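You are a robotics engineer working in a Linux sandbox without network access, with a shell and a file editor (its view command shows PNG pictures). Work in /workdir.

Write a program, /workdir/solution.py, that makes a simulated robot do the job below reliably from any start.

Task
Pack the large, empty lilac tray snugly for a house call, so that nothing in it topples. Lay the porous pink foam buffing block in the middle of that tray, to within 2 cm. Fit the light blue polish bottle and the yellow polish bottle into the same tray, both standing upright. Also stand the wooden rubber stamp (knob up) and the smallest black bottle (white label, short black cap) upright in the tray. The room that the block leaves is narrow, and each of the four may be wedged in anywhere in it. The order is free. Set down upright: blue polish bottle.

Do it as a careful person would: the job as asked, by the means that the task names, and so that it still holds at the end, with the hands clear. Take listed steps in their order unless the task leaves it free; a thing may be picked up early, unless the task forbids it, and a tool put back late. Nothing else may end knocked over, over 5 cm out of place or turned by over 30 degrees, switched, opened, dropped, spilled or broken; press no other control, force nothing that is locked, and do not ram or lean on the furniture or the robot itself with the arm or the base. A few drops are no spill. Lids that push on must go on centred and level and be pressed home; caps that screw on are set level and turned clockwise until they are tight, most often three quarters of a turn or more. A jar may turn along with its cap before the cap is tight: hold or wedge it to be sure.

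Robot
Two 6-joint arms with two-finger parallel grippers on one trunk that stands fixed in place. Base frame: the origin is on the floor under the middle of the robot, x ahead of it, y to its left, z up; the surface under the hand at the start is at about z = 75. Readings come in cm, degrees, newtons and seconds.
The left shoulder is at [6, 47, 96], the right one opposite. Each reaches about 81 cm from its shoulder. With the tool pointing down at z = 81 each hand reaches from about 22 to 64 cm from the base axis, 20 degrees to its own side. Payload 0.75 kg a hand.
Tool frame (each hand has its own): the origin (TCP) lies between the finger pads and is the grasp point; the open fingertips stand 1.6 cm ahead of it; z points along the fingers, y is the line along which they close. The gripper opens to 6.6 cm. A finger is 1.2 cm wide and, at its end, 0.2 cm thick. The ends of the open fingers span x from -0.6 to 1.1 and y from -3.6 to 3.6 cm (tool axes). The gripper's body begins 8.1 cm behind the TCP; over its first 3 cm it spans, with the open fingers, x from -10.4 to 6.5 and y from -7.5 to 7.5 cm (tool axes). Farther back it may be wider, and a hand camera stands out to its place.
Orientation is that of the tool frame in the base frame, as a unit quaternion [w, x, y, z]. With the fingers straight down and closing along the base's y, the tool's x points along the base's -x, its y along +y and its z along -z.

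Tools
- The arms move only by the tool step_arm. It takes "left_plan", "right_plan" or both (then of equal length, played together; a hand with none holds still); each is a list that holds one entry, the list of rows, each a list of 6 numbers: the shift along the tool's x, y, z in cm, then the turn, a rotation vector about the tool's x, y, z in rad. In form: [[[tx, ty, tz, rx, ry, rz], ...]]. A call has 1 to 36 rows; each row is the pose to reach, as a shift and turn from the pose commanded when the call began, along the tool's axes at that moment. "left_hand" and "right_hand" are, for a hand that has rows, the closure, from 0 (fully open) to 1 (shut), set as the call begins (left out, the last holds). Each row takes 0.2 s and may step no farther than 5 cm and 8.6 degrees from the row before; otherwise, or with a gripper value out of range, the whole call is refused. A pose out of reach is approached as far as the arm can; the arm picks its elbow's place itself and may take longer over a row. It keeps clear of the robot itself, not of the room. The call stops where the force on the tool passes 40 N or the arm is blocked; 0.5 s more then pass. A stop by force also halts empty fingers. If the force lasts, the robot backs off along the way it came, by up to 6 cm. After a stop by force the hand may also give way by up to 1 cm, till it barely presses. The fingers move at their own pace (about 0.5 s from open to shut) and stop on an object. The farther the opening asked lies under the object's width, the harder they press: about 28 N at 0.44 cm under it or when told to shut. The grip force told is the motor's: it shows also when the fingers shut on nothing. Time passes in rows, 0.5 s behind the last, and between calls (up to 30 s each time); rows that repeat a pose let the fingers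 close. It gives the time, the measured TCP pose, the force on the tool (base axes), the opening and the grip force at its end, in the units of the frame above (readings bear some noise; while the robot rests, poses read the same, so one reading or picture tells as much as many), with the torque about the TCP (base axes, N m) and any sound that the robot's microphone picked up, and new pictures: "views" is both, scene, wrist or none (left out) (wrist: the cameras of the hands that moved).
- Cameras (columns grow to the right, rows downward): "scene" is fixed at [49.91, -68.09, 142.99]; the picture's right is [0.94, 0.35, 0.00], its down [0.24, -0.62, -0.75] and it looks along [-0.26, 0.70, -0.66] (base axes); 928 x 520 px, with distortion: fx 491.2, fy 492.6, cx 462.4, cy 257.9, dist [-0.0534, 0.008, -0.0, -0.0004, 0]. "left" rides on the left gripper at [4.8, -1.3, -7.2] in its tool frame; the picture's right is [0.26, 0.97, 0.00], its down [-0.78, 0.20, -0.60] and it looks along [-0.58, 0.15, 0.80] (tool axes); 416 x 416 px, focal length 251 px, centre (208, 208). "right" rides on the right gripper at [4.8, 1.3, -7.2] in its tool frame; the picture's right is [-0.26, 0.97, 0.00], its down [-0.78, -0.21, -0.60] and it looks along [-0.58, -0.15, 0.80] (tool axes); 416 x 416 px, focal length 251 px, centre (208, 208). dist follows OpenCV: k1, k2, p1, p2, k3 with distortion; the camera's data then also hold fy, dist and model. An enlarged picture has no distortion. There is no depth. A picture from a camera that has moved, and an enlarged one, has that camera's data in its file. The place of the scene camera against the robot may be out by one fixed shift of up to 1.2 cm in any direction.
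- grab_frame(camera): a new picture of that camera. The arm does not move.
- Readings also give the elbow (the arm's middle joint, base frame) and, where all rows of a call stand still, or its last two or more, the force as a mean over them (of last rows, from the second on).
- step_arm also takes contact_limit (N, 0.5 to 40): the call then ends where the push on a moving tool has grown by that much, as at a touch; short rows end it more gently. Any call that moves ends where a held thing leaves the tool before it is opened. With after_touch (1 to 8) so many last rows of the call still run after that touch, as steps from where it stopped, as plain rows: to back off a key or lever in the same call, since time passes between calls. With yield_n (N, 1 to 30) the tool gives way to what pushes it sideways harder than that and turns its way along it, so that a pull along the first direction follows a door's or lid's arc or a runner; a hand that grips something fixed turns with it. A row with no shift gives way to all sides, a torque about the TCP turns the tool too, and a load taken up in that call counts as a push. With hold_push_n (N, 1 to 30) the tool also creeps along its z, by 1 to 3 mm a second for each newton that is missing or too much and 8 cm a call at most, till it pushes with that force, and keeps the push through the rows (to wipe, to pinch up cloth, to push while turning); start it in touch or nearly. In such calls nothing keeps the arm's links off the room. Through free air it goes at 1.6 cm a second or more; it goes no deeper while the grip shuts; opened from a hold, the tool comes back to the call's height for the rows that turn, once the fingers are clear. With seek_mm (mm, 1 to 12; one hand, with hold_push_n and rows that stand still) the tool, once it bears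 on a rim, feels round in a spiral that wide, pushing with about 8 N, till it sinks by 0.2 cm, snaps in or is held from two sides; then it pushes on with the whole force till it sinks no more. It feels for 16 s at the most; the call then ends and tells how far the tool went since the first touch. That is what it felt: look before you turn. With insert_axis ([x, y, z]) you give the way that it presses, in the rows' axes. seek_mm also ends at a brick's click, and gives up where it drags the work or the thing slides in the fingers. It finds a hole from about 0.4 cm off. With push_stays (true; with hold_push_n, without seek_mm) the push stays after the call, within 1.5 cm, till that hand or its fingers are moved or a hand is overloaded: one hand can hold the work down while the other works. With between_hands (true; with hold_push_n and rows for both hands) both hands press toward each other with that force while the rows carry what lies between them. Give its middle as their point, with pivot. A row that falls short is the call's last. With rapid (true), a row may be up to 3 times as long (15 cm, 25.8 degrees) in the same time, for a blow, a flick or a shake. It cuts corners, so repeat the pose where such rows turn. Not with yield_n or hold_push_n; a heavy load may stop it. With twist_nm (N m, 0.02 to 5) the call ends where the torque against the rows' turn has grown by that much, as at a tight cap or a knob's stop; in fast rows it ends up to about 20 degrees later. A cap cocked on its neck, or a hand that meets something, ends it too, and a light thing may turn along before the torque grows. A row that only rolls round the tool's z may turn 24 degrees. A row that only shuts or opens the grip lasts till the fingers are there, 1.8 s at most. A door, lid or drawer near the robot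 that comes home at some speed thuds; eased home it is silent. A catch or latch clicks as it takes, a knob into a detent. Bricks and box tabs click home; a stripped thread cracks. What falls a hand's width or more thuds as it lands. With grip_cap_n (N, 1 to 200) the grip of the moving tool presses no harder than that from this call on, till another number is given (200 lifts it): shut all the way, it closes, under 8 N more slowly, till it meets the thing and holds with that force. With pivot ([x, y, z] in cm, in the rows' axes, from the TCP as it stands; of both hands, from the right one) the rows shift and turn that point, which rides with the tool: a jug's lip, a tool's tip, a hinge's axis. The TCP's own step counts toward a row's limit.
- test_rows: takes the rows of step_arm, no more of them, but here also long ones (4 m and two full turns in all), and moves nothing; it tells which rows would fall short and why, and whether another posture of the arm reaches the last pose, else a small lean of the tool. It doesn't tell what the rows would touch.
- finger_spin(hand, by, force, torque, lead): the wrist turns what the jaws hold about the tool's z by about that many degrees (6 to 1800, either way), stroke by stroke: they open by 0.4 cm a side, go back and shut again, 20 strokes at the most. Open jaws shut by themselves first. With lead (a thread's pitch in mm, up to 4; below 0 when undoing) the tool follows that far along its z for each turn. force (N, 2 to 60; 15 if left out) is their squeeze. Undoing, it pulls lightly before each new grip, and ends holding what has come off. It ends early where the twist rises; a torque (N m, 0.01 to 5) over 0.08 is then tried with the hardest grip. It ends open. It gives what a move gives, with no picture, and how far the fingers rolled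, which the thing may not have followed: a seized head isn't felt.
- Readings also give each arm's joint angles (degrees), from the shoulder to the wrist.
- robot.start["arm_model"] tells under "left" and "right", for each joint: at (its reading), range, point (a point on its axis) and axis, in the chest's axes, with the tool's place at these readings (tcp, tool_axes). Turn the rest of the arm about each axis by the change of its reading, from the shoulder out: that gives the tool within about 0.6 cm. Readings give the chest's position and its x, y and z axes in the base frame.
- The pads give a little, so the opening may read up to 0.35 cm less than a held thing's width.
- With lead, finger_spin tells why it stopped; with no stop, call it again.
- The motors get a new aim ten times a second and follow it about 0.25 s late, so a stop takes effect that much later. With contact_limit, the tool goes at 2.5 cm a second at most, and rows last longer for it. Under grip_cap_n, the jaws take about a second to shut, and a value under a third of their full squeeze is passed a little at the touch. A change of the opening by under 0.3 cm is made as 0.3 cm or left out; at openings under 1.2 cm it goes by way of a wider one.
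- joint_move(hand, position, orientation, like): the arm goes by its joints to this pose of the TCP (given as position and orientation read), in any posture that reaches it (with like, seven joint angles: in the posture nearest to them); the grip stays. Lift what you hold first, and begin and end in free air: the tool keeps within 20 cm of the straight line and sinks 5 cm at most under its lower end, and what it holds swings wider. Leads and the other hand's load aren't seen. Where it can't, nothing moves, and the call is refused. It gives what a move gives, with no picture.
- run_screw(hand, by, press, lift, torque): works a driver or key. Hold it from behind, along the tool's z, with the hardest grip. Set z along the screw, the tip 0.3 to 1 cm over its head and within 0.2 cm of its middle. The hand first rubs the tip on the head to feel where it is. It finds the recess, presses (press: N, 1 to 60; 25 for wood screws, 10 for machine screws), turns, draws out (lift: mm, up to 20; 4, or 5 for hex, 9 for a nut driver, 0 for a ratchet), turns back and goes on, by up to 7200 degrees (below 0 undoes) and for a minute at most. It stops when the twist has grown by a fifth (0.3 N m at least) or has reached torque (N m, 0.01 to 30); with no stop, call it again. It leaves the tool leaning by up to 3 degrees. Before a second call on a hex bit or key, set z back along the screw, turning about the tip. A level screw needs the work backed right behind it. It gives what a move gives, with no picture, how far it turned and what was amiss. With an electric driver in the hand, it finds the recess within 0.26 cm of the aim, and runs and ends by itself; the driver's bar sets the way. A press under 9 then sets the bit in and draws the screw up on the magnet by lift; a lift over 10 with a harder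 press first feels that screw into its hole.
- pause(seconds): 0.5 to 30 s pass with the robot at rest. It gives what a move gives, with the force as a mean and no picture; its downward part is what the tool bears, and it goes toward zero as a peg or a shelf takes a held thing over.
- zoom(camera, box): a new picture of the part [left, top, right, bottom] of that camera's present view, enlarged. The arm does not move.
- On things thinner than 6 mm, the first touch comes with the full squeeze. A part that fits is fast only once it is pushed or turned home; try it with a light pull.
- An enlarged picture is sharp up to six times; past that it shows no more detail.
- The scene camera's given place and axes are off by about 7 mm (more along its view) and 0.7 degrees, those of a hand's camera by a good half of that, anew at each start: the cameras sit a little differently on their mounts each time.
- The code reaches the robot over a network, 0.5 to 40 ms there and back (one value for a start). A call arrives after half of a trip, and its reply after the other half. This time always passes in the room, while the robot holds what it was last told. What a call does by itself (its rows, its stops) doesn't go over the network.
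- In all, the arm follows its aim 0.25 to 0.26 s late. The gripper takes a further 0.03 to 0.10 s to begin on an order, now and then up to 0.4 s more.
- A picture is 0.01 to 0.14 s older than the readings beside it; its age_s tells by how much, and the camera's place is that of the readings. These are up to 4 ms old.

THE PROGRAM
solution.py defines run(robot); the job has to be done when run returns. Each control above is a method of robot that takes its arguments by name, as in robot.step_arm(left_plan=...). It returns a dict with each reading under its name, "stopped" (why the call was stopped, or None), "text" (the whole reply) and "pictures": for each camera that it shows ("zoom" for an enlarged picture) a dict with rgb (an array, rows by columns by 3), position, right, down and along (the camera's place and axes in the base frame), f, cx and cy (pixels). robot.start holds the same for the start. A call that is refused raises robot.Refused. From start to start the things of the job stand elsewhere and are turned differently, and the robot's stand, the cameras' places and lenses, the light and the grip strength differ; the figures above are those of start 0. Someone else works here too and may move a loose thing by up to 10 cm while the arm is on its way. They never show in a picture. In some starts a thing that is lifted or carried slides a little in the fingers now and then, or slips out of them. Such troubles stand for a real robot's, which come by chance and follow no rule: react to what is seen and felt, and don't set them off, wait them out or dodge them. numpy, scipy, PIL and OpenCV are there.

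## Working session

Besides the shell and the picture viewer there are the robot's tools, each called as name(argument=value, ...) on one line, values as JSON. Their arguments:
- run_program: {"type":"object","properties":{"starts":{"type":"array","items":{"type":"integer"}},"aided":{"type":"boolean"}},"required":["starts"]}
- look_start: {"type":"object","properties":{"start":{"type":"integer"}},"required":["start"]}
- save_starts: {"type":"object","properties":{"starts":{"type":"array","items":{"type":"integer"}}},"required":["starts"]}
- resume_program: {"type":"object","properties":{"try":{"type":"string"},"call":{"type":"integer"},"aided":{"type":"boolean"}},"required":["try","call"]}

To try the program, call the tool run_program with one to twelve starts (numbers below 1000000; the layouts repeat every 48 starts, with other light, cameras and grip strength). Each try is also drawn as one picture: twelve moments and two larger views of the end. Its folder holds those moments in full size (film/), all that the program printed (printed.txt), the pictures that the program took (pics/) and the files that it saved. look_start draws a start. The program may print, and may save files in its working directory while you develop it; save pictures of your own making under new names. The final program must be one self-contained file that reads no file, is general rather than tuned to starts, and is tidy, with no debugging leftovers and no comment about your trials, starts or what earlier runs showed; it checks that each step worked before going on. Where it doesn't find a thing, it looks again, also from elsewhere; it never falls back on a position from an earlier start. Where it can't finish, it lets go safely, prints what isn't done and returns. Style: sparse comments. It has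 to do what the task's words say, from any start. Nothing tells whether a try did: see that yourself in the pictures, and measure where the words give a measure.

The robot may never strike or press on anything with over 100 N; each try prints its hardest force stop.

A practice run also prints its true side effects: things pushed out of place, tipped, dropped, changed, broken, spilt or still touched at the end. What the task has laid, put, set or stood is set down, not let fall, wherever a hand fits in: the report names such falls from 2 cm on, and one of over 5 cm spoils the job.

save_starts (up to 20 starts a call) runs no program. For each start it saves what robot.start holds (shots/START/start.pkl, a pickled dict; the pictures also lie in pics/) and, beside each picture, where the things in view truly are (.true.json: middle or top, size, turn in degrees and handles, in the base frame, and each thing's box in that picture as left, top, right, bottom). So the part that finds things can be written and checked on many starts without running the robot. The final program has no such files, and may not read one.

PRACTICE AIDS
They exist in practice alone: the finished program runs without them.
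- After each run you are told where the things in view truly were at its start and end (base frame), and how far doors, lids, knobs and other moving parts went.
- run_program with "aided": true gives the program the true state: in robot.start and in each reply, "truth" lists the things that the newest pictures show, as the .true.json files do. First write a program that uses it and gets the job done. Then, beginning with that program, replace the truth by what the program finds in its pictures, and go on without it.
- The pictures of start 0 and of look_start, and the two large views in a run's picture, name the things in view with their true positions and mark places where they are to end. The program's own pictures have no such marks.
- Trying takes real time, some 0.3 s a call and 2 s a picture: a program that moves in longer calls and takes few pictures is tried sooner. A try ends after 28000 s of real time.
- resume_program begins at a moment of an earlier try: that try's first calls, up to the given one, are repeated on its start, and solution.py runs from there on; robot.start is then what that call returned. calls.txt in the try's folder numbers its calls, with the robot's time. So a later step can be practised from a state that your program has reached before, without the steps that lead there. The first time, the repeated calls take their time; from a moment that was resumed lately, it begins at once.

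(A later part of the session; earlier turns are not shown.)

```bash
cd /workdir; cat src/c_job.py
```

```text
# ---------------------------------------------------------------- room in the tray

# Places (x, y, yaw) in the tray for the block, two polish bottles, the stamp and the black bottle.
LAYOUT = np.array([[.21, -.83, -.151], [.03, 2.34, 0], [3.34, 1.84, 0], [-3.03, 2.64, 0], [-3.84, -2.84, 0]])
SIGNS = np.array([[1, 1], [1, -1], [-1, -1], [-1, 1]])


def spin(yaw):
    return np.array([[np.cos(yaw), -np.sin(yaw)], [np.sin(yaw), np.cos(yaw)]])


def on_floor(place):
    return flat(place[0], place[1], FLOOR, place[2])


def corners(thing, place):
    return place[:2] + (SIGNS * thing.half) @ spin(place[2]).T


def distances(points, thing, place):
    out = abs((points - place[:2]) @ spin(place[2])) - thing.half
    return norm(np.maximum(out, 0), axis=1) + np.minimum(out.max(1), 0) - thing.radius


def gaps(free, fixed):
    """The gaps from each free thing to the walls and to every other thing."""
    found, others = [], dict(fixed)
    for a, here in free.items():
        found += list((INNER - abs(corners(a, here))).min(0) - a.radius)
        found += [min(distances(corners(a, here), b, there).min() - a.radius,
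                      distances(corners(b, there), a, here).min() - b.radius) for b, there in others.items()]
        others[a] = here
    return np.array(found)


def arrange(free, fixed):
    """Shift the places that are still free so that the narrowest gap is as wide as can be."""
    first = np.array(list(free.values()))

    def tightness(x):
        places = dict(zip(free, first + x.reshape(-1, 3) * [1, 1, .25]))
        astray = sum(max(0, norm(p[:2]) - 1.1) ** 2 for thing, p in places.items() if thing.half[0] > 3)
        return .05 * np.logaddexp.reduce(-gaps(places, fixed) / .05) + .01 * x @ x + astray

    x = minimize(tightness, np.zeros(first.size), method="L-BFGS-B", options=dict(maxiter=30)).x
    return dict(zip(free, first + x.reshape(-1, 3) * [1, 1, .25]))


# ---------------------------------------------------------------- the job

CARRY = 9.5
HOVER = TABLE + 12.5
ATTEMPTS = 8
RIMS = np.r_[box(np.linspace(-5, 5, 11), (-4.5, 4.5), (1.8,)), box((-5.5, 5.5), np.linspace(-4, 4, 11), (1.8,))]
# Heights of the load's foot on the way into the tray, each with the error that is allowed there.
DESCENT = ((CARRY - FLOOR, .45), (4.5, .22), (3, .17), (1.8, .17), (.5, .25))


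def hover(T):
    return raised(T, max(6.5, HOVER - T[2, 3]))


def backed(arm, T):
    """The tool drawn up and back, so that its camera still sees the same place, but not over the deck."""
    back = np.clip((T[:3, 0] * 2.5 - T[:3, 2] * 1.1 * (hover(T) - T)[2, 3]) * [1, 1, 0], -6, 6)
    back[0] = max(back[0], min(0, BRINK - (T @ arm.mount)[0, 3]))
    poses = [frame(back * share) @ hover(T) for share in (1, .6, .3, 0)]
    return next((P for P in poses if arm.strain(P) < 9 and arm.solve(P) is not None), poses[-1])


def turns(thing, T):
    """The turns about its own axis that leave the thing the same; if it is toppled, the one with its y level."""
    angles = np.arange(0, 6.28, thing.period or np.pi / 12)
    if lean_of(T) > .3:
        angles = [np.arctan2(-T[2, 1], -T[2, 0])]
    return [flat(0, 0, 0, a) for a in angles]


def grasps(thing):
    """Tool poses in the thing's frame, each with a cost."""
    if thing.toppled:
        return [(frame((min(-.3, thing.thickness - 1.9), 0, thing.grip), pointing(0, tilt) @ turn(UP * roll)), roll / 2)
                for tilt in np.radians([56, 63, 72, 90, 110]) for roll in (0, np.pi)]
    headings = np.arange(6) * np.pi / 12 if thing.shape is STAMP else [0]
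    return [(frame(UP * thing.grip, pointing(heading, tilt)) @ frame((-.2, 0, 0)), 4 * tilt ** 2)
            for tilt in np.radians([0, 12, 22, 32]) for heading in headings]


def surface(thing, T):
    """Points all over a thing."""
    if thing.shape is TRAY:
        return apply(T, RIMS)
    return apply(T, np.concatenate([np.r_[p[::3], (p[::3] + p[::-3]) / 2] for p in thing.shape.parts]))


def clearance(hand, T, points, furniture):
    """About how far the hand at T stays from the points and the table, and its body from the furniture."""
    def distance(shape, points):
        return min((points @ planes[:, :3].T + planes[:, 3]).max(1).min() for planes in shape.planes)

    body = apply(T, hand.points[hand.points[:, 2] < 0])
    return min(distance(hand, apply(inv(T), points)), distance(furniture, body),
               apply(T, hand.points)[:, 2].min() - TABLE + .7, body[:, 2].min() - TABLE)


class Job:
    def __init__(self, robot):
        self.robot = robot
        self.tray, *self.items = make_things()
        self.block = self.items[0]
        self.arms = [Arm(robot, side) for side in ("left", "right")]
        self.overview = View(robot.start["pictures"]["scene"])
        self.slots, self.packed = {}, {}
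        self.ground = self.furniture = None

    def others(self, thing):
        return {other: other.pose for other in (self.tray, *self.items) if other is not thing and other.pose is not None}

    def in_tray(self, place):
        return self.tray.pose @ on_floor(place)

    def place_of(self, T):
        T = inv(self.tray.pose) @ T
        return np.array([T[0, 3], T[1, 3], yaw_of(T)])

    def over_tray(self, T):
        return self.tray.pose is not None and (abs(self.place_of(T)[:2]) < INNER).all()

    def set_pose(self, thing, T):
        thing.pose = T
        for other, place in self.packed.items():
            other.pose = self.in_tray(place)

    # ---- seeing

    def in_the_way(self, thing, arm=None):
        """The solids that may hide the thing; for the tray, not what is in it."""
        solids = DECK.planes + (arm.solids() if arm else [])
        for other, T in self.others(thing).items():
            if thing is not self.tray or arm and other is arm.load or not self.over_tray(T):
                solids += (WALLS if other is self.tray else other.shape).solids(T, .08)
        return solids

    def shows(self, arm, view, thing):
        return len(outline(view, thing.shape, thing.pose, self.in_the_way(thing, arm))[0]) >= 35

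    def fit_filled(self, view, sigma, solids, pivot, tries):
        """Fit the tray as one with what is packed, which hides its rim but shows its lean; then by the rim alone."""
        places = {thing: on_floor(place) for thing, place in self.packed.items()}
        whole = Shape(TRAY.parts + [apply(P, part) for thing, P in places.items() for part in thing.from_above.parts], light=.5)
        T = fit(view, whole, self.tray.pose, sigma, solids, pivot, tries, .78)[0]
        solids = sum((thing.shape.solids(T @ P, .08) for thing, P in places.items()), solids)
        return refine(view, TRAY, T, T, [.1, .1, .05, .003, .003, .02], pivot, solids, (4, 3, 2, 2))

    def sight(self, arm, view, thing, spread):
        """Fit a resting thing near its known place. As it rests level, it also shows how the hand leans."""
        guess, tcp, solids = thing.pose, arm.pose[:3, 3], self.in_the_way(thing, arm)
        pivot = apply(guess, UP * thing.height / 2) if thing.toppled else np.r_[guess[:2, 3], tcp[2]]

        def attempt(shift, lean):
            yaw = min(.25, .15 * shift) if thing.period else .005
            height, yaw = (1, .15) if thing.toppled else (min(shift, .7), yaw)
            sigma, tries = [shift, shift, height, lean, lean, yaw], int(6 + 10 * shift)
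            if thing is self.tray and self.packed:
                return self.fit_filled(view, sigma, solids, pivot, tries)
            return fit(view, thing.closeup, guess, sigma, solids, pivot, tries, thing.good + .08)

        T, match = attempt(spread, DOUBT if thing.toppled else arm.doubt)
        if match < thing.good:
            wider = attempt(spread + .6, 1.3 * DOUBT)
            T, match = wider if wider[1] > match + .1 else (T, match)
        if match < thing.good - .2 or spread >= 1 and colour_match(view, thing, T, solids) < .06:
            arm.doubt = DOUBT
            return False
        if not thing.toppled:
            fix = about(tcp, righting(T[:3, 2]))
            fix[2, 3] += TABLE + FLOOR * (thing is not self.tray and self.over_tray(T)) - (fix @ T)[2, 3]
            arm.correct(fix @ arm.pose)
            if match > thing.good:
                telling = thing is self.tray and view.contains(view.pixels(apply(T, RIMS))).mean() > .75
                arm.doubt = .002 if telling else min(arm.doubt, max(.012, .6 * arm.doubt))
            view.pose, T = fix @ view.pose, fix @ T
        self.set_pose(thing, T)
        return True

    def search(self, view, thing, around=None, arm=None):
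        """Search a picture for the thing, standing or else lying; gives its pose and a score."""
        places = grid(WORK_X, WORK_Y, 5, TABLE)
        if around is not None:
            places = grid((-10, 10), (-10, 10), 5, TABLE) + around * [1, 1, 0]
        unlikely = [T[:3, 3] for other, T in self.others(thing).items() if self.tray not in (other, thing)] + thing.missed_at
        solids, slack = (self.in_the_way(thing, arm), max(.02, arm.doubt)) if arm else (DECK.planes, .01)
        T, score = detect(view, thing, places, False, solids, unlikely, slack)
        T = T if T is None else flat(T[0, 3], T[1, 3], TABLE, yaw_of(T))
        if score < .7 and thing.height > 3 and thing.attempts:
            return max((T, score), detect(view, thing, places, True, solids, unlikely, slack), key=lambda found: found[1])
        return T, score

    def seek(self, arm, view, thing):
        """Find a thing at or around its known place in a hand's picture."""
        if self.sight(arm, view, thing, 1.3):
            return True
        T, score = self.search(view, thing, thing.pose[:3, 3], arm)
        if score > .5:
            self.set_pose(thing, T)
        return score > .5 and self.sight(arm, view, thing, 1.0)

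    def lookout(self, point, distance, swing=0.0):
        """Take a hand's picture of a point on the table; gives the arm and the view."""
        options = []
        for arm in self.arms:
            heading = arm.bearing(frame(point, pointing(0)))[1] + swing
            for tilt in (0, .2, .4, .6):
                T = frame([*point[:2], TABLE], pointing(heading, tilt)) @ frame((2, 0, -distance))
                if arm.solve(T) is not None and arm.sees(T, np.array([point - [2, 0, 0]]), DECK.planes)[0]:
                    options.append((arm.strain(T) + 3 * tilt ** 2 + 99 * bool(self.other(arm).load), arm, T))
        if not options:
            return None, None
        _, arm, T = min(options, key=lambda option: option[0])
        self.park(self.other(arm))
        arm.move(raised(T, max(0, TABLE + CARRY + arm.held[2, 3] - T[2, 3])) if arm.load else T, 3)
        return arm, arm.view()

    def vantage(self, arm, T):
        """A pose beside T, turned the same way, from which the camera sees the most of the tray past the load."""
        rims, jaws, options = apply(self.tray.pose, RIMS * [1.15, 1.15, 1]), fingers(arm.width), []
        for shift in grid((-14, 14), (-14, 14), 2, 0):
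            P = frame(shift) @ T
            if P[0, 3] >= min(T[0, 3], BRINK + 6):
                solids = jaws.solids(P, .3) + arm.load.shape.solids(P @ arm.held, .3) + DECK.planes
                options.append((norm(shift) / 60 + arm.strain(P) / 40 - arm.sees(P, rims, solids).mean(), P))
        return next((P for _, P in sorted(options, key=lambda option: option[0]) if arm.solve(P) is not None), T)

    def pictures_of(self, thing):
        """Ever wider looks for a thing: over its last place, by the scene camera, then all over the table."""
        last = None if thing.pose is None else thing.pose[:3, 3]
        if last is not None:
            yield *self.lookout(last, 21), last
        for arm in self.arms:
            self.park(arm)
        yield None, View(self.robot.grab_frame(camera="scene")["pictures"]["scene"], self.overview.pose), None
        for swing in () if last is None else (1.4, -1.4):
            yield *self.lookout(last, 21, swing), last
        for point in grid((26, 42), (-40, 32), 16, TABLE)[[0, 1, 2, 3, 4, 9, 8, 7, 6, 5]]:
            yield *self.lookout(point, 21), point

    def find(self, thing):
        best = (None, .35)
        for arm, view, around in self.pictures_of(thing):
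            if view:
                best = max(best, self.search(view, thing, around, arm), key=lambda found: found[1])
            if best[1] > .5:
                break
        if best[0] is None:
            thing.attempts += ATTEMPTS // 2
            thing.missed_at.clear()
            raise Trouble(f"the {thing.name} is not to be seen")
        self.set_pose(thing, best[0])

    def sight_load(self, arm, view):
        """Measure how the load sits in the fingers."""
        thing, tool = arm.load, arm.pose
        if arm.width < .5 * thing.width:
            raise Trouble(f"the {thing.name} is not in the fingers")
        shape = block_face(arm.width + .08) if thing is self.block else thing.shape
        shape = thing.from_side if abs(arm.held[2, 2]) < .7 else shape
        own = copy(view)
        own.pose = arm.mount
        solids = [planes @ tool for planes in self.in_the_way(thing, arm)]
        sigma = [.12, .08, .3, .012, .04, .04 if thing.period else .003]
        T, match = fit(own, shape, arm.held, sigma, solids, np.zeros(3), 4, thing.good)
        if match < thing.good - .06:
            wider = fit(own, shape, arm.held, np.multiply(sigma, [3, 2, 2, 2, 4, 3]), solids, np.zeros(3), 20)
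            T, match = wider if wider[1] > match + .04 else (T, match)
        if match > .45:
            arm.held = T
        thing.pose = tool @ arm.held
        return match > .45

    def sight_packed(self, arm, view, spread=.15):
        """Measure where the packed things stand; gives those that are seen to stand on the tray's floor."""
        seen = set()
        for thing in [thing for thing in self.packed if self.shows(arm, view, thing)]:
            sigma = [spread, spread, .02, .003, .003, .3 * spread if thing.period else .003]
            T, match = fit(view, thing.closeup, thing.pose, sigma, self.in_the_way(thing, arm), None, int(25 * spread), thing.good)
            if match > .55:
                change = self.place_of(T) - self.packed[thing]
                self.packed[thing] = self.packed[thing] + np.r_[change[:2], wrap(change[2])] * (.6 if spread < .2 else .9)
                thing.pose = self.in_tray(self.packed[thing])
                seen.add(thing)
        return seen

    def look_at_tray(self, swing=0.0):
        for _ in range(3):
            if self.tray.pose is not None:
                arm, view = self.lookout(self.tray.pose[:3, 3], 15.5, swing)
                if view and self.seek(arm, view, self.tray):
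                    return arm, view
                swing = 0
            self.find(self.tray)
        raise Trouble("the tray is not to be seen from above")

    def inspect(self):
        """Look into the tray from several sides; what is not seen well placed there has to be packed again."""
        unseen = set(self.packed)
< truncated lines 308-361 >
...tra, [same, *ends]
            if cost < best[0]:
                best = (cost, arm, grasp, *ends)
        return best

    def survey(self):
        """The table is taken to be clear between the job's things, and cluttered well beyond them."""
        places = np.r_[[T[:3, 3] for T in self.others(None).values()], apply(self.tray.pose, box((-3, 3), (-2, 2), (0,)))]
        self.ground = ConvexHull(places[:, :2]).equations
        self.furniture = Shape(DECK.parts + [box((places[:, 0].max() + 8, 99), (-99, 99), (0, TABLE + 4.5))])

    def choose_layout(self):
        """Of the layout's mirror images, take the one that is easiest to fill."""
        options = []
        for sx, sy in SIGNS:
            slots = dict(zip(self.items, LAYOUT * [sx, sy, sx * sy]))
            others, cost = {self.tray: self.tray.pose}, 0
            for thing, place in slots.items():
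                cost += min(100, self.transfer(thing, None, self.in_tray(place), others)[0])
                others[thing] = self.in_tray(place)
            options.append((cost, slots))
        self.slots = min(options, key=lambda option: option[0])[1]

    def rearrange(self):
        """Share out the room that is left; gives the narrowest gap."""
        free = arrange({thing: place for thing, place in self.slots.items() if thing not in self.packed}, self.packed)
        self.slots.update(free)
        return gaps(free, self.packed).min()

    def make_room(self):
        """If the rest no longer fits, the thing that is most in the way has to be set again."""
        if self.rearrange() < .1 and self.packed:
            waiting = {thing: place for thing, place in self.slots.items() if thing not in self.packed}

            def room_without(thing):
                fixed = {other: place for other, place in self.packed.items() if other is not thing}
                return gaps(arrange({**waiting, thing: self.slots[thing]}, fixed), fixed).min() - .1 * (thing is self.block)

            culprit = max(self.packed, key=room_without)
            if room_without(culprit) > .15 and culprit.attempts < ATTEMPTS - 2:
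                del self.packed[culprit]
                self.rearrange()

    def first_to_move(self, thing):
        """The thing itself, or a loose neighbour that leaves the hand no room to take it."""
        def cost(without):
            others = {other: T for other, T in self.others(thing).items() if other is not without}
            return min(99, self.transfer(thing, thing.pose, None, others)[0])

        near = [other for other in self.waiting() if other is not thing and other.pose is not None
                and thing.pose is not None and norm((other.pose - thing.pose)[:3, 3]) < 10]
        return min([thing, *near], key=lambda other: cost(other) + 5 * (other is not thing)) if near else thing

    def free_spots(self, thing):
        """Bare places between where things stood, and so surely on the table.

        They are in reach of both arms or, for a thing that only has to make way, off to the side.
        """
        bare = self.overview.likeness((0, 0, 0), (.08, .1, .45))
        points = self.obstacles(self.others(thing))[0]
        patch = grid((-3, 3), (-3, 3), 1, 0) * (1 + thing.half[0] / 6)
        earlier = [other.pose[:3, 3] for other in self.items[:self.items.index(thing)]
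                   if other in self.waiting() and other.pose is not None]
        spots = []
        for p in grid(WORK_X, WORK_Y, 1.5, TABLE):
            outside = (self.ground @ np.r_[p[:2], 1]).max()
            room = norm(points[:, :2] - p[:2], axis=1).min() - max(1.5, .8 * thing.half[0])
            if outside < .5 and room > 1.5:
                if earlier:
                    awkward = max(0, 16 - abs(p[1]), 11 - norm(earlier - p, axis=1).min())
                else:
                    awkward = max(0, *(norm(p[:2] - arm.shoulder[:2]) - 54 for arm in self.arms))
                spots.append((max(0, 4.5 - room) ** 2 / 2 + awkward ** 2 / 16 + max(0, outside + 2) ** 2 / 3
                              + 2 * (1 - lookup(bare, self.overview.pixels(p + patch)).mean()), p))
        chosen = []
        for cost, p in sorted(spots, key=lambda spot: spot[0]):
            if len(chosen) < 4 and all(norm(p - other) > 2.5 for _, other in chosen):
                chosen.append((cost, p))
        return [(cost, flat(*p, yaw)) for cost, p in chosen for yaw in ((0, .8, 1.6, 2.4) if thing is self.block else (0,))]

    def plan(self, thing, here, ways=None, direct=True):
        """Straight into the tray if that can be done well, else to a spot where it is gripped anew.

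        A toppled thing is first stood up there, or laid so that it can be stood up.
        """
        others, slot = self.others(thing), self.in_tray(self.slots[thing])
        best, spot = self.transfer(thing, here, slot, others, ways), None
        early = thing is not self.block and self.block in self.waiting()
        least = best[0] + 100 * (early or thing.toppled or not direct)
        spots = self.free_spots(thing) if least > 3 else []
        steps = [(1 + thing.attempts + .5 * unease, T, slot) for unease, T in spots]
        if thing.toppled and thing is not self.block:
            lying = attitudes(thing, True)[::3]
            steps += [(14 + thing.attempts + unease, T @ attitude, T) for unease, T in spots[:3] for attitude in lying]
        for cost, T, then in steps:
            if cost < least:
                first = self.transfer(thing, here, T, others, ways)
                cost += first[0] + (min(50, self.transfer(thing, T, then, others)[0]) if cost + first[0] < least else 0)
                if cost < least:
                    best, spot, least = first, T, cost
        if best[0] > 60:
            raise Trouble(f"there is no way to move the {thing.name}")
        return (*best[1:], spot)

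    # ---- handling

    def other(self, arm):
        return self.arms[arm is self.arms[0]]

    def rise(self, arm):
        height = TABLE + CARRY - arm.load.pose[2, 3] if arm.load else hover(arm.pose)[2, 3] - arm.pose[2, 3]
        if height > 1 and arm.pose[2, 3] < HOVER + 2:
            arm.move(raised(arm.pose, height), 1.2)

    def park(self, arm):
        if not arm.load and norm(arm.pose[:3, 3] - arm.rest[:3, 3]) > 4:
            arm.move(arm.rest, 3)

    def approach(self, thing):
        """Bring a hand over the thing and see it from there; gives the arm and the grasp."""
        for _ in range(5):
            if thing.pose is None:
                self.find(thing)
            arm, grasp, same, _, _ = self.plan(thing, thing.pose)
            thing.pose = thing.pose @ same
            before = self.others(None)
            self.park(self.other(arm))
            arm.move(backed(arm, thing.pose @ grasp), 3)
            view = arm.view()
            if not self.seek(arm, view, thing):
                thing.missed_at.append(thing.pose[:3, 3])
                self.find(thing)
                continue
            thing.missed_at.clear()
            for other, T in self.others(thing).items():
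                if other not in self.packed and norm((T - thing.pose)[:3, 3]) < 11 and self.shows(arm, view, other):
                    self.seek(arm, view, other)
            if all(norm((T - other.pose)[:3, 3]) < 1.6 and norm((T - other.pose)[:3, :3]) < .35 for other, T in before.items()):
                return arm, grasp
        raise Trouble(f"the {thing.name} is not to be seen from above")

    def pick(self, thing):
        arm, grasp = self.approach(thing)
        arm.jaws(self.opening(thing))
        arm.move(hover(thing.pose @ grasp))
        above = surface(thing, thing.pose)[:, 2].max() + 2.6 - (thing.pose @ grasp)[2, 3]
        for height, tolerance in ((above, .5), (0, .25)):
            for _ in range(3):
                arm.move(raised(thing.pose @ grasp, height), 1.2, touching=thing.toppled and not height)
                if not self.sight(arm, arm.view(), thing, .4):
                    raise Trouble(f"the {thing.name} is no longer under the hand")
                miss = norm((arm.pose - raised(thing.pose @ grasp, height))[:3, 3] * [1, 1, .6])
                if miss < tolerance + .1:
                    break
            if miss > .9:
                raise Trouble(f"the hand does not get to the {thing.name}")
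        arm.load, arm.held = thing, inv(arm.pose) @ thing.pose
        arm.held[1, 3] *= .3
        arm.jaws(0, thing.force)
        self.sight_load(arm, arm.view())
        self.rise(arm)

    def lower(self, arm, goal, stages, press, watch):
        """Bring the load down in stages, looking and correcting at each, till it rests on the goal."""
        thing = arm.load
        for height, tolerance in stages:
            for _ in range(5):
                arm.move(raised(goal(), height) @ inv(arm.held), 1.2)
                watch(height)
                miss = (thing.pose - raised(goal(), height))[:3, 3]
                if miss[2] > .6 and height < 2:
                    raise Trouble(f"the {thing.name} has met something on its way down")
                if norm(miss * [1, 1, .3]) < tolerance and lean_of(inv(goal()) @ thing.pose) < .05:
                    break
        for depth in press * np.arange(1, 5):
            arm.move(raised(goal(), -depth) @ inv(arm.held), .5, touching=True)
            watch(0)
            if (thing.pose - goal())[2, 3] + depth > press / 2:
                break

    def release(self, arm):
        arm.load, thing = None, arm.load
        arm.jaws(max(arm.width, thing.width) + .9)
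        grasp = arm.pose
        self.rise(arm)
        arm.move(backed(arm, grasp))
        arm.jaws(OPEN)

    def set_aside(self, arm, goal):
        thing = arm.load

        def watch(height):
            view = arm.view()
            self.sight_load(arm, view)
            if height > 2 and self.shows(arm, view, self.tray):
                self.sight(arm, view, self.tray, .8)

        arm.move(raised(goal, CARRY) @ inv(arm.held))
        self.lower(arm, lambda: goal, ((4, .8), (1.5, .6)), .45, watch)
        self.release(arm)
        thing.pose = goal
        if not self.sight(arm, arm.view(), thing, .6):
            raise Trouble(f"the {thing.name} does not stand where it was set down")

    def set_in_tray(self, arm, same):
        thing, first = arm.load, self.tray.pose

        def goal():
            return self.in_tray(self.slots[thing]) @ same

        def watch(height):
            view = arm.view()
            self.sight_load(arm, view)
            if height == CARRY:
                seen = self.sight(arm, view, self.tray, .5) or self.seek(arm, view, self.tray)
            else:
                seen = not self.shows(arm, view, self.tray) or self.sight(arm, view, self.tray, .25)
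            if not seen or norm((self.tray.pose - first)[:3, 3]) > 3:
                raise Trouble("the tray is not where it was")
            if height > 2:
                self.sight_packed(arm, view)
                self.rearrange()

        arm.move(self.vantage(arm, raised(goal(), CARRY) @ inv(arm.held)))
        watch(CARRY)
        self.lower(arm, goal, DESCENT, .2, watch)
        if thing.pose[2, 3] > TABLE + FLOOR + .5:
            raise Trouble(f"the {thing.name} does not get down to the tray's floor")
        place = self.place_of(thing.pose)
        self.release(arm)
        self.packed[thing] = place
        view = arm.view()
        if not (self.sight(arm, view, self.tray, .4) and thing in self.sight_packed(arm, view, .25)):
            self.inspect()

    def deliver(self, arm):
        thing = arm.load
        seen = self.sight_load(arm, arm.view())
        direct = seen and abs(arm.held[2, 2]) > .75 and thing.attempts < ATTEMPTS
        _, _, _, same, spot = self.plan(thing, None, [(arm, inv(arm.held), 0)], direct)
        if spot is None:
            self.set_in_tray(arm, same)
        else:
            self.set_aside(arm, spot @ same)

    def recover(self):
        """Get the hands clear, and see what the tray holds now."""
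        for arm in self.arms:
            if arm.load and arm.width < .5 * arm.load.width:
                arm.load.pose = flat(*arm.load.pose[:2, 3], TABLE, yaw_of(arm.load.pose))
                arm.load = None
            self.rise(arm)
            if not arm.load:
                arm.jaws(OPEN)
        if self.packed:
            self.inspect()

    def prepare(self):
        for thing in (self.tray, *self.items):
            T, score = self.search(self.overview, thing)
            thing.pose = T if score > .35 else None
        for arm in self.arms:
            arm.calibrate()
        before = self.tray.pose
        self.look_at_tray()
        if before is not None and norm((self.tray.pose - before)[:3, 3]) < 4:
            shift = frame((self.tray.pose - before)[:3, 3])
            self.overview.pose = shift @ self.overview.pose
            for thing, T in self.others(self.tray).items():
                thing.pose = shift @ T
        self.survey()
        self.choose_layout()

    def waiting(self):
        return [thing for thing in self.items if thing not in self.packed and thing.attempts < ATTEMPTS]

    def advance(self):
        """Do the next step; gives False once nothing is left to do."""
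        holder = next((arm for arm in self.arms if arm.load), None)
        if holder:
            self.deliver(holder)
        elif not self.slots:
            self.prepare()
        elif self.waiting():
            self.make_room()
            thing = self.first_to_move(self.waiting()[0])
            thing.attempts += 1
            self.pick(thing)
        else:
            self.inspect()
            return bool(self.waiting())
        return True

    def finish(self):
        """Let go of what is still held, down on whatever is under it, and take the hands away."""
        for arm in self.arms:
            with suppress(Trouble):
                if arm.load:
                    arm.move(raised(arm.pose, TABLE - surface(arm.load, arm.load.pose)[:, 2].min()), .5, touching=True)
            with suppress(Trouble):
                if arm.load:
                    self.release(arm)
                self.rise(arm)
                self.park(arm)

    def run(self):
        troubles = []
        while len(troubles) < 16:
            try:
                if troubles and troubles[-1] and self.slots:
                    self.recover()
                    troubles[-1] = None
                if not self.advance():
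                    break
            except Trouble as trouble:
                print("Trying again:", trouble)
                troubles.append(trouble)
                for arm in self.arms:
                    if arm.load:
                        arm.load.attempts += 1
        self.finish()
        missing = [thing.name for thing in self.items if thing not in self.packed]
        print(f"Not packed: {', '.join(missing)}." if missing else "All five things are in the tray.")


def run(robot):
    Job(robot).run()
```

```bash
cd /workdir; sed -n 304,365p src/c_job.py; cat src/b_arm.py
```

```text
    def inspect(self):
        """Look into the tray from several sides; what is not seen well placed there has to be packed again."""
        unseen = set(self.packed)
        for swing in (0, 1.2, -1.2, 2.2):
            arm, view = self.look_at_tray(swing)
            unseen -= self.sight_packed(arm, view, .3 if swing == 0 else .6)
            if not unseen:
                break
        for thing, place in list(self.packed.items()):
            if thing in unseen or gaps({thing: place}, {}).min() < -.4 or thing is self.block and norm(place[:2]) > 1.8:
                del self.packed[thing]

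    # ---- planning

    def obstacles(self, others):
        brink = box([BRINK], np.arange(*WORK_Y), [DECK.points[:, 2].max()])
        return (np.concatenate([brink] + [surface(other, T) for other, T in others.items()]),
                sum((other.shape.solids(T, .3) for other, T in others.items() if other.height > 3), DECK.planes))

    def opening(self, thing):
        return thing.width + (1.2 if self.over_tray(thing.pose) else 2.2)

    def best_turn(self, arm, thing, T, grasp, opening, obstacles):
        """The cheapest of the equal ways to hold the thing at T: its cost and the turn."""
        points, solids = obstacles
        jaws, found = fingers(opening), []
        hand = Shape(jaws.parts + PALM)
        along = np.linspace(-1, 1, 5)[:, None]
        middle = apply(T, UP * thing.height / 2 + along * ([4, 0, 0] if thing is self.block else UP * .3 * thing.height))
        rims = apply(self.tray.pose, RIMS)
        for same in turns(thing, T):
            tool = T @ same @ grasp
            cost = max(arm.strain(tool), arm.strain(raised(tool, CARRY)))
            if cost > 60:
                continue
            room = clearance(hand, tool, points, self.furniture)
            cost += 3 * max(0, 1 - room) ** 2 + 50 * max(0, .35 - room) + 3 * (1 - arm.sees(tool, middle, solids).mean())
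            if self.over_tray(T):
                seen = arm.sees(tool, rims, solids + jaws.solids(tool)).reshape(2, -1).sum(1)
                cost += 2 * np.exp(-seen / 2.5).sum()
            found.append((cost, same))
        for cost, same in sorted(found, key=lambda f: f[0]):
            if all(arm.solve(raised(T @ same @ grasp, height)) is not None for height in (0, CARRY)):
                return cost, same
        return np.inf, None

    def transfer(self, thing, here, there, others, ways=None):
        """The cheapest way to take a thing from one pose to another: cost, arm, grasp and the turns at both ends."""
        obstacles, best = self.obstacles(others), (np.inf, None, None, None, None)
        upright = copy(thing)
        upright.pose = there if here is None else here
        for arm, grasp, cost in ways or [(arm, *grasp) for grasp in grasps(upright) for arm in self.arms]:
            ends = []
            for T, opening in ((there, thing.width + .9), (here, self.opening(upright))):
                skip = T is None or cost > best[0]
                extra, same = (0, None) if skip else self.best_turn(arm, thing, T, grasp, opening, obstacles)
                cost, ends = cost + extra, [same, *ends]
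            if cost < best[0]:
                best = (cost, arm, grasp, *ends)
        return best



# ---------------------------------------------------------------- arms

JOINTS = [0, 1, 3, 4, 5, 6]
OPEN = 6.6
DOUBT = .06
FRICTION = np.radians([.12, 1.13, .47, .15, .22, .2])


def pointing(heading, tilt=0.0):
    """The tool pointing down, then tilted toward the heading; its camera trails."""
    return turn(UP * heading) @ turn([0, np.pi - tilt, 0])


def twist(T):
    return np.r_[T[:3, 3], turn_of(T[:3, :3])]


class Arm:
    """Moves to true tool poses: allows for joint friction and for the error of the readings."""

    def __init__(self, robot, side):
        self.robot, self.side = robot, side
        model = robot.start["arm_model"][side]
        chest = frame(robot.start["chest position"], np.array(robot.start["chest axes"]).T)
        self.zero, self.limits = np.radians(model["at"])[JOINTS], np.radians(model["range"])[JOINTS].T
        self.points = apply(chest, model["point"])[JOINTS]
        self.axes = np.array([chest[:3, :3] @ model["axis"][j] / norm(model["axis"][j]) for j in JOINTS])
        self.home = chest @ frame(model["tcp"], Rotation.from_matrix(np.transpose(model["tool_axes"])).as_matrix())
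        self.shoulder, self.wrist = self.points[1], apply(inv(self.home), self.points[4])
        self.upper, self.fore = norm(self.points[[1, 4]] - self.points[2], axis=1)
        self.rest = frame(self.shoulder * [1, .85, 1] + [22, 0, 8], pointing(0))
        self.skew, self.shift, self.doubt = np.eye(3), np.zeros(3), DOUBT
        self.friction, self.sag = FRICTION, np.zeros(6)
        self.load = self.held = None
        self.read(robot.start)
        self.aim = self.q
        self.mount = inv(self.pose) @ camera_pose(robot.start["pictures"][side])

    def forward(self, q):
        """Tool pose as read, and its Jacobian."""
        T, axes, points = np.eye(4), [], []
        for axis, point, angle in zip(self.axes, self.points, q - self.zero):
            axes.append(T[:3, :3] @ axis)
            points.append(apply(T, point))
            T = T @ about(point, turn(axis * angle))
        T = T @ self.home
        return T, np.r_[np.cross(axes, T[:3, 3] - points).T, np.transpose(axes)]

    def true(self, q):
        T = self.forward(q)[0]
        return frame(T[:3, 3] + self.shift, self.skew @ T[:3, :3])

    def as_read(self, T):
        return frame(T[:3, 3] - self.shift, self.skew.T @ T[:3, :3])

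    @property
    def pose(self):
        return self.true(self.q)

    def correct(self, T):
        """Take it that the tool is truly at T."""
        read = self.forward(self.q)[0]
        self.skew, self.shift = T[:3, :3] @ read[:3, :3].T, T[:3, 3] - read[:3, 3]
        if self.load:
            self.load.pose = T @ self.held

    def bearing(self, T):
        """Distance and direction of the wrist from the shoulder, and the tool's heading against that."""
        out = apply(T, self.wrist) - self.shoulder
        direction = np.arctan2(out[1], out[0])
        return norm(out), direction, wrap(np.arctan2(-T[0, 1], T[1, 1]) - direction)

    def solve(self, T, q=None):
        """Joint angles for a tool pose, or None."""
        T = self.as_read(T)
        if q is None:
            swing, roll = np.subtract(self.bearing(T)[1:], self.bearing(self.home)[1:])
            q = self.zero + self.axes[:, 2] * [swing, 0, 0, 0, 0, roll]
        for _ in range(25):
            F, J = self.forward(q)
            error = np.r_[T[:3, 3] - F[:3, 3], turn_of(T[:3, :3] @ F[:3, :3].T)]
            if abs(error).max() < 1e-3:
                return q if (q > self.limits[0] + .03).all() and (q < self.limits[1] - .03).all() else None
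            step = np.linalg.lstsq(J, error, rcond=None)[0]
            q = q + step / max(1, abs(step).max() / .4)
        return None

    def bend(self, T):
        """The angle between the forearm and the tool."""
        out = apply(T, self.wrist) - self.shoulder
        reach, level = norm(out), np.cross(UP, out)
        dip = np.arccos(min(1, (self.fore ** 2 + reach ** 2 - self.upper ** 2) / (2 * self.fore * reach)))
        return np.arccos(np.clip(T[:3, 2] @ turn(level / norm(level) * dip) @ out / reach, -1, 1))

    def strain(self, T):
        """A cost for working near the ends of the arm's range, or with the wrist so straight that it loses a way to turn."""
        T = self.as_read(T)
        reach, _, roll = self.bearing(T)
        return ((max(0, reach - 51) / 3.5) ** 2 + 100 * max(0, reach - 58.3) + .1 * roll ** 2
                + 30 * max(0, abs(roll) - 2.6) + 50 * max(0, .45 - self.bend(T)) ** 2)

    def read(self, reply):
        q = np.radians(reply[self.side + "_joint angles"])[JOINTS]
        T, J = self.forward(q)
        rounding = reply[self.side + "_position"] - T[:3, 3]
        self.q = q + J[:3].T @ np.linalg.solve(J[:3] @ J[:3].T + 300 * np.eye(3), rounding)
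        self.width = reply[self.side + "_width"]

    def step(self, rows, **options):
        try:
            reply = self.robot.step_arm(**{self.side + "_plan": [np.array(rows).tolist()]}, **options)
        except self.robot.Refused as refusal:
            raise Trouble(f"a move of the {self.side} arm was refused: {refusal}")
        self.read(reply)
        if self.load:
            self.load.pose = self.pose @ self.held
        if reply["stopped"]:
            self.aim = self.q
            raise Trouble(f"the {self.side} arm was stopped: {reply['stopped']}")

    def between(self, a, b):
        """Joint aims after a up to b, none more than a row from the one before."""
        jump = twist(inv(self.forward(a)[0]) @ self.forward(b)[0])
        if norm(jump[:3]) < 4.7 and norm(jump[3:]) < .14:
            return [b]
        return self.between(a, (a + b) / 2) + self.between((a + b) / 2, b)

    def move(self, T, pace=2.0, touching=False):
        """Go in a straight line, aiming each joint past its goal by what friction will hold back."""
        begin, q, lag = self.pose, self.q, self.aim - self.sag - self.q
        goal = self.solve(T, q) if norm(twist(inv(begin) @ T) * [1, 1, 1, 30, 30, 30]) < 15 else None
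        goal = self.solve(T) if goal is None else goal
        if goal is None:
            raise Trouble(f"the {self.side} arm cannot reach {T[:3, 3].round()}")
        travel, before = goal - q, lag
        self.doubt = min(DOUBT, self.doubt + .04 * abs(travel).max() ** 2)
        count = int(max(norm(T[:3, 3] - begin[:3, 3]) / pace, abs(travel).max() / .08)) + 2
        aims = [self.aim]
        for u in (1 - np.cos(np.pi * np.arange(1, count + 1) / count)) / 2:
            blend = self.q + u * travel
            ahead = self.solve(frame(begin[:3, 3] + u * (T - begin)[:3, 3], self.true(blend)[:3, :3]), blend)
            ahead = blend if ahead is None or abs(ahead - blend).max() > .5 else ahead
            rate = (ahead - q) * count if count > 2 else travel
            way = np.sign(rate) * (abs(rate) > .001)
            q, lag = ahead, np.where(way, way * self.friction, lag)
            aims += self.between(aims[-1], q + lag + self.sag)
        for k in range(1, len(aims), 30):
            back, part = inv(self.forward(self.aim)[0]), aims[k:k + 30]
            self.step([twist(back @ self.forward(a)[0]) for a in part + part[-1:]])
            self.aim = part[-1]
        if not touching:
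            miss, short = (goal - self.q) * abs(way), abs(travel).max() < .25
            turned_back = short * (way * before < -.5 * self.friction) * (abs(travel) > .012)
            self.friction = np.clip(self.friction + .15 * way * miss * turned_back, .6 * FRICTION, 1.6 * FRICTION)
            self.sag = np.clip(self.sag + miss * (.6 if short else 1), -.06, .06)

    def jaws(self, width, force=15):
        self.step(np.zeros((7 if width == 0 else 3, 6)), grip_cap_n=force,
                  **{self.side + "_hand": float(np.clip(1 - width / OPEN, 0, 1))})

    def view(self):
        return View(self.robot.grab_frame(camera=self.side)["pictures"][self.side], self.pose @ self.mount)

    def calibrate(self):
        """Find how the camera sits against the fingers, from two openings."""
        for width, spread in ((OPEN, .4), (3.0, .2)):
            self.jaws(width)
            view = self.view()
            view.pose = self.mount
            T, match = fit(view, finger_tips(self.width), np.eye(4), [spread] * 3 + [.005] * 3, tries=30, enough=.9)
            if match > .6:
                self.mount = inv(T) @ self.mount
        self.jaws(OPEN)

    def sees(self, T, points, solids):
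        """Which points the camera would see with the tool at T."""
        camera = T @ self.mount
        local = apply(inv(camera), points)
        return (abs(local[:, :2]).max(1) < .8 * local[:, 2]) & ~hidden(points, camera[:3, 3], solids)

    def solids(self):
        return fingers(self.width).solids(self.pose, .05)
```

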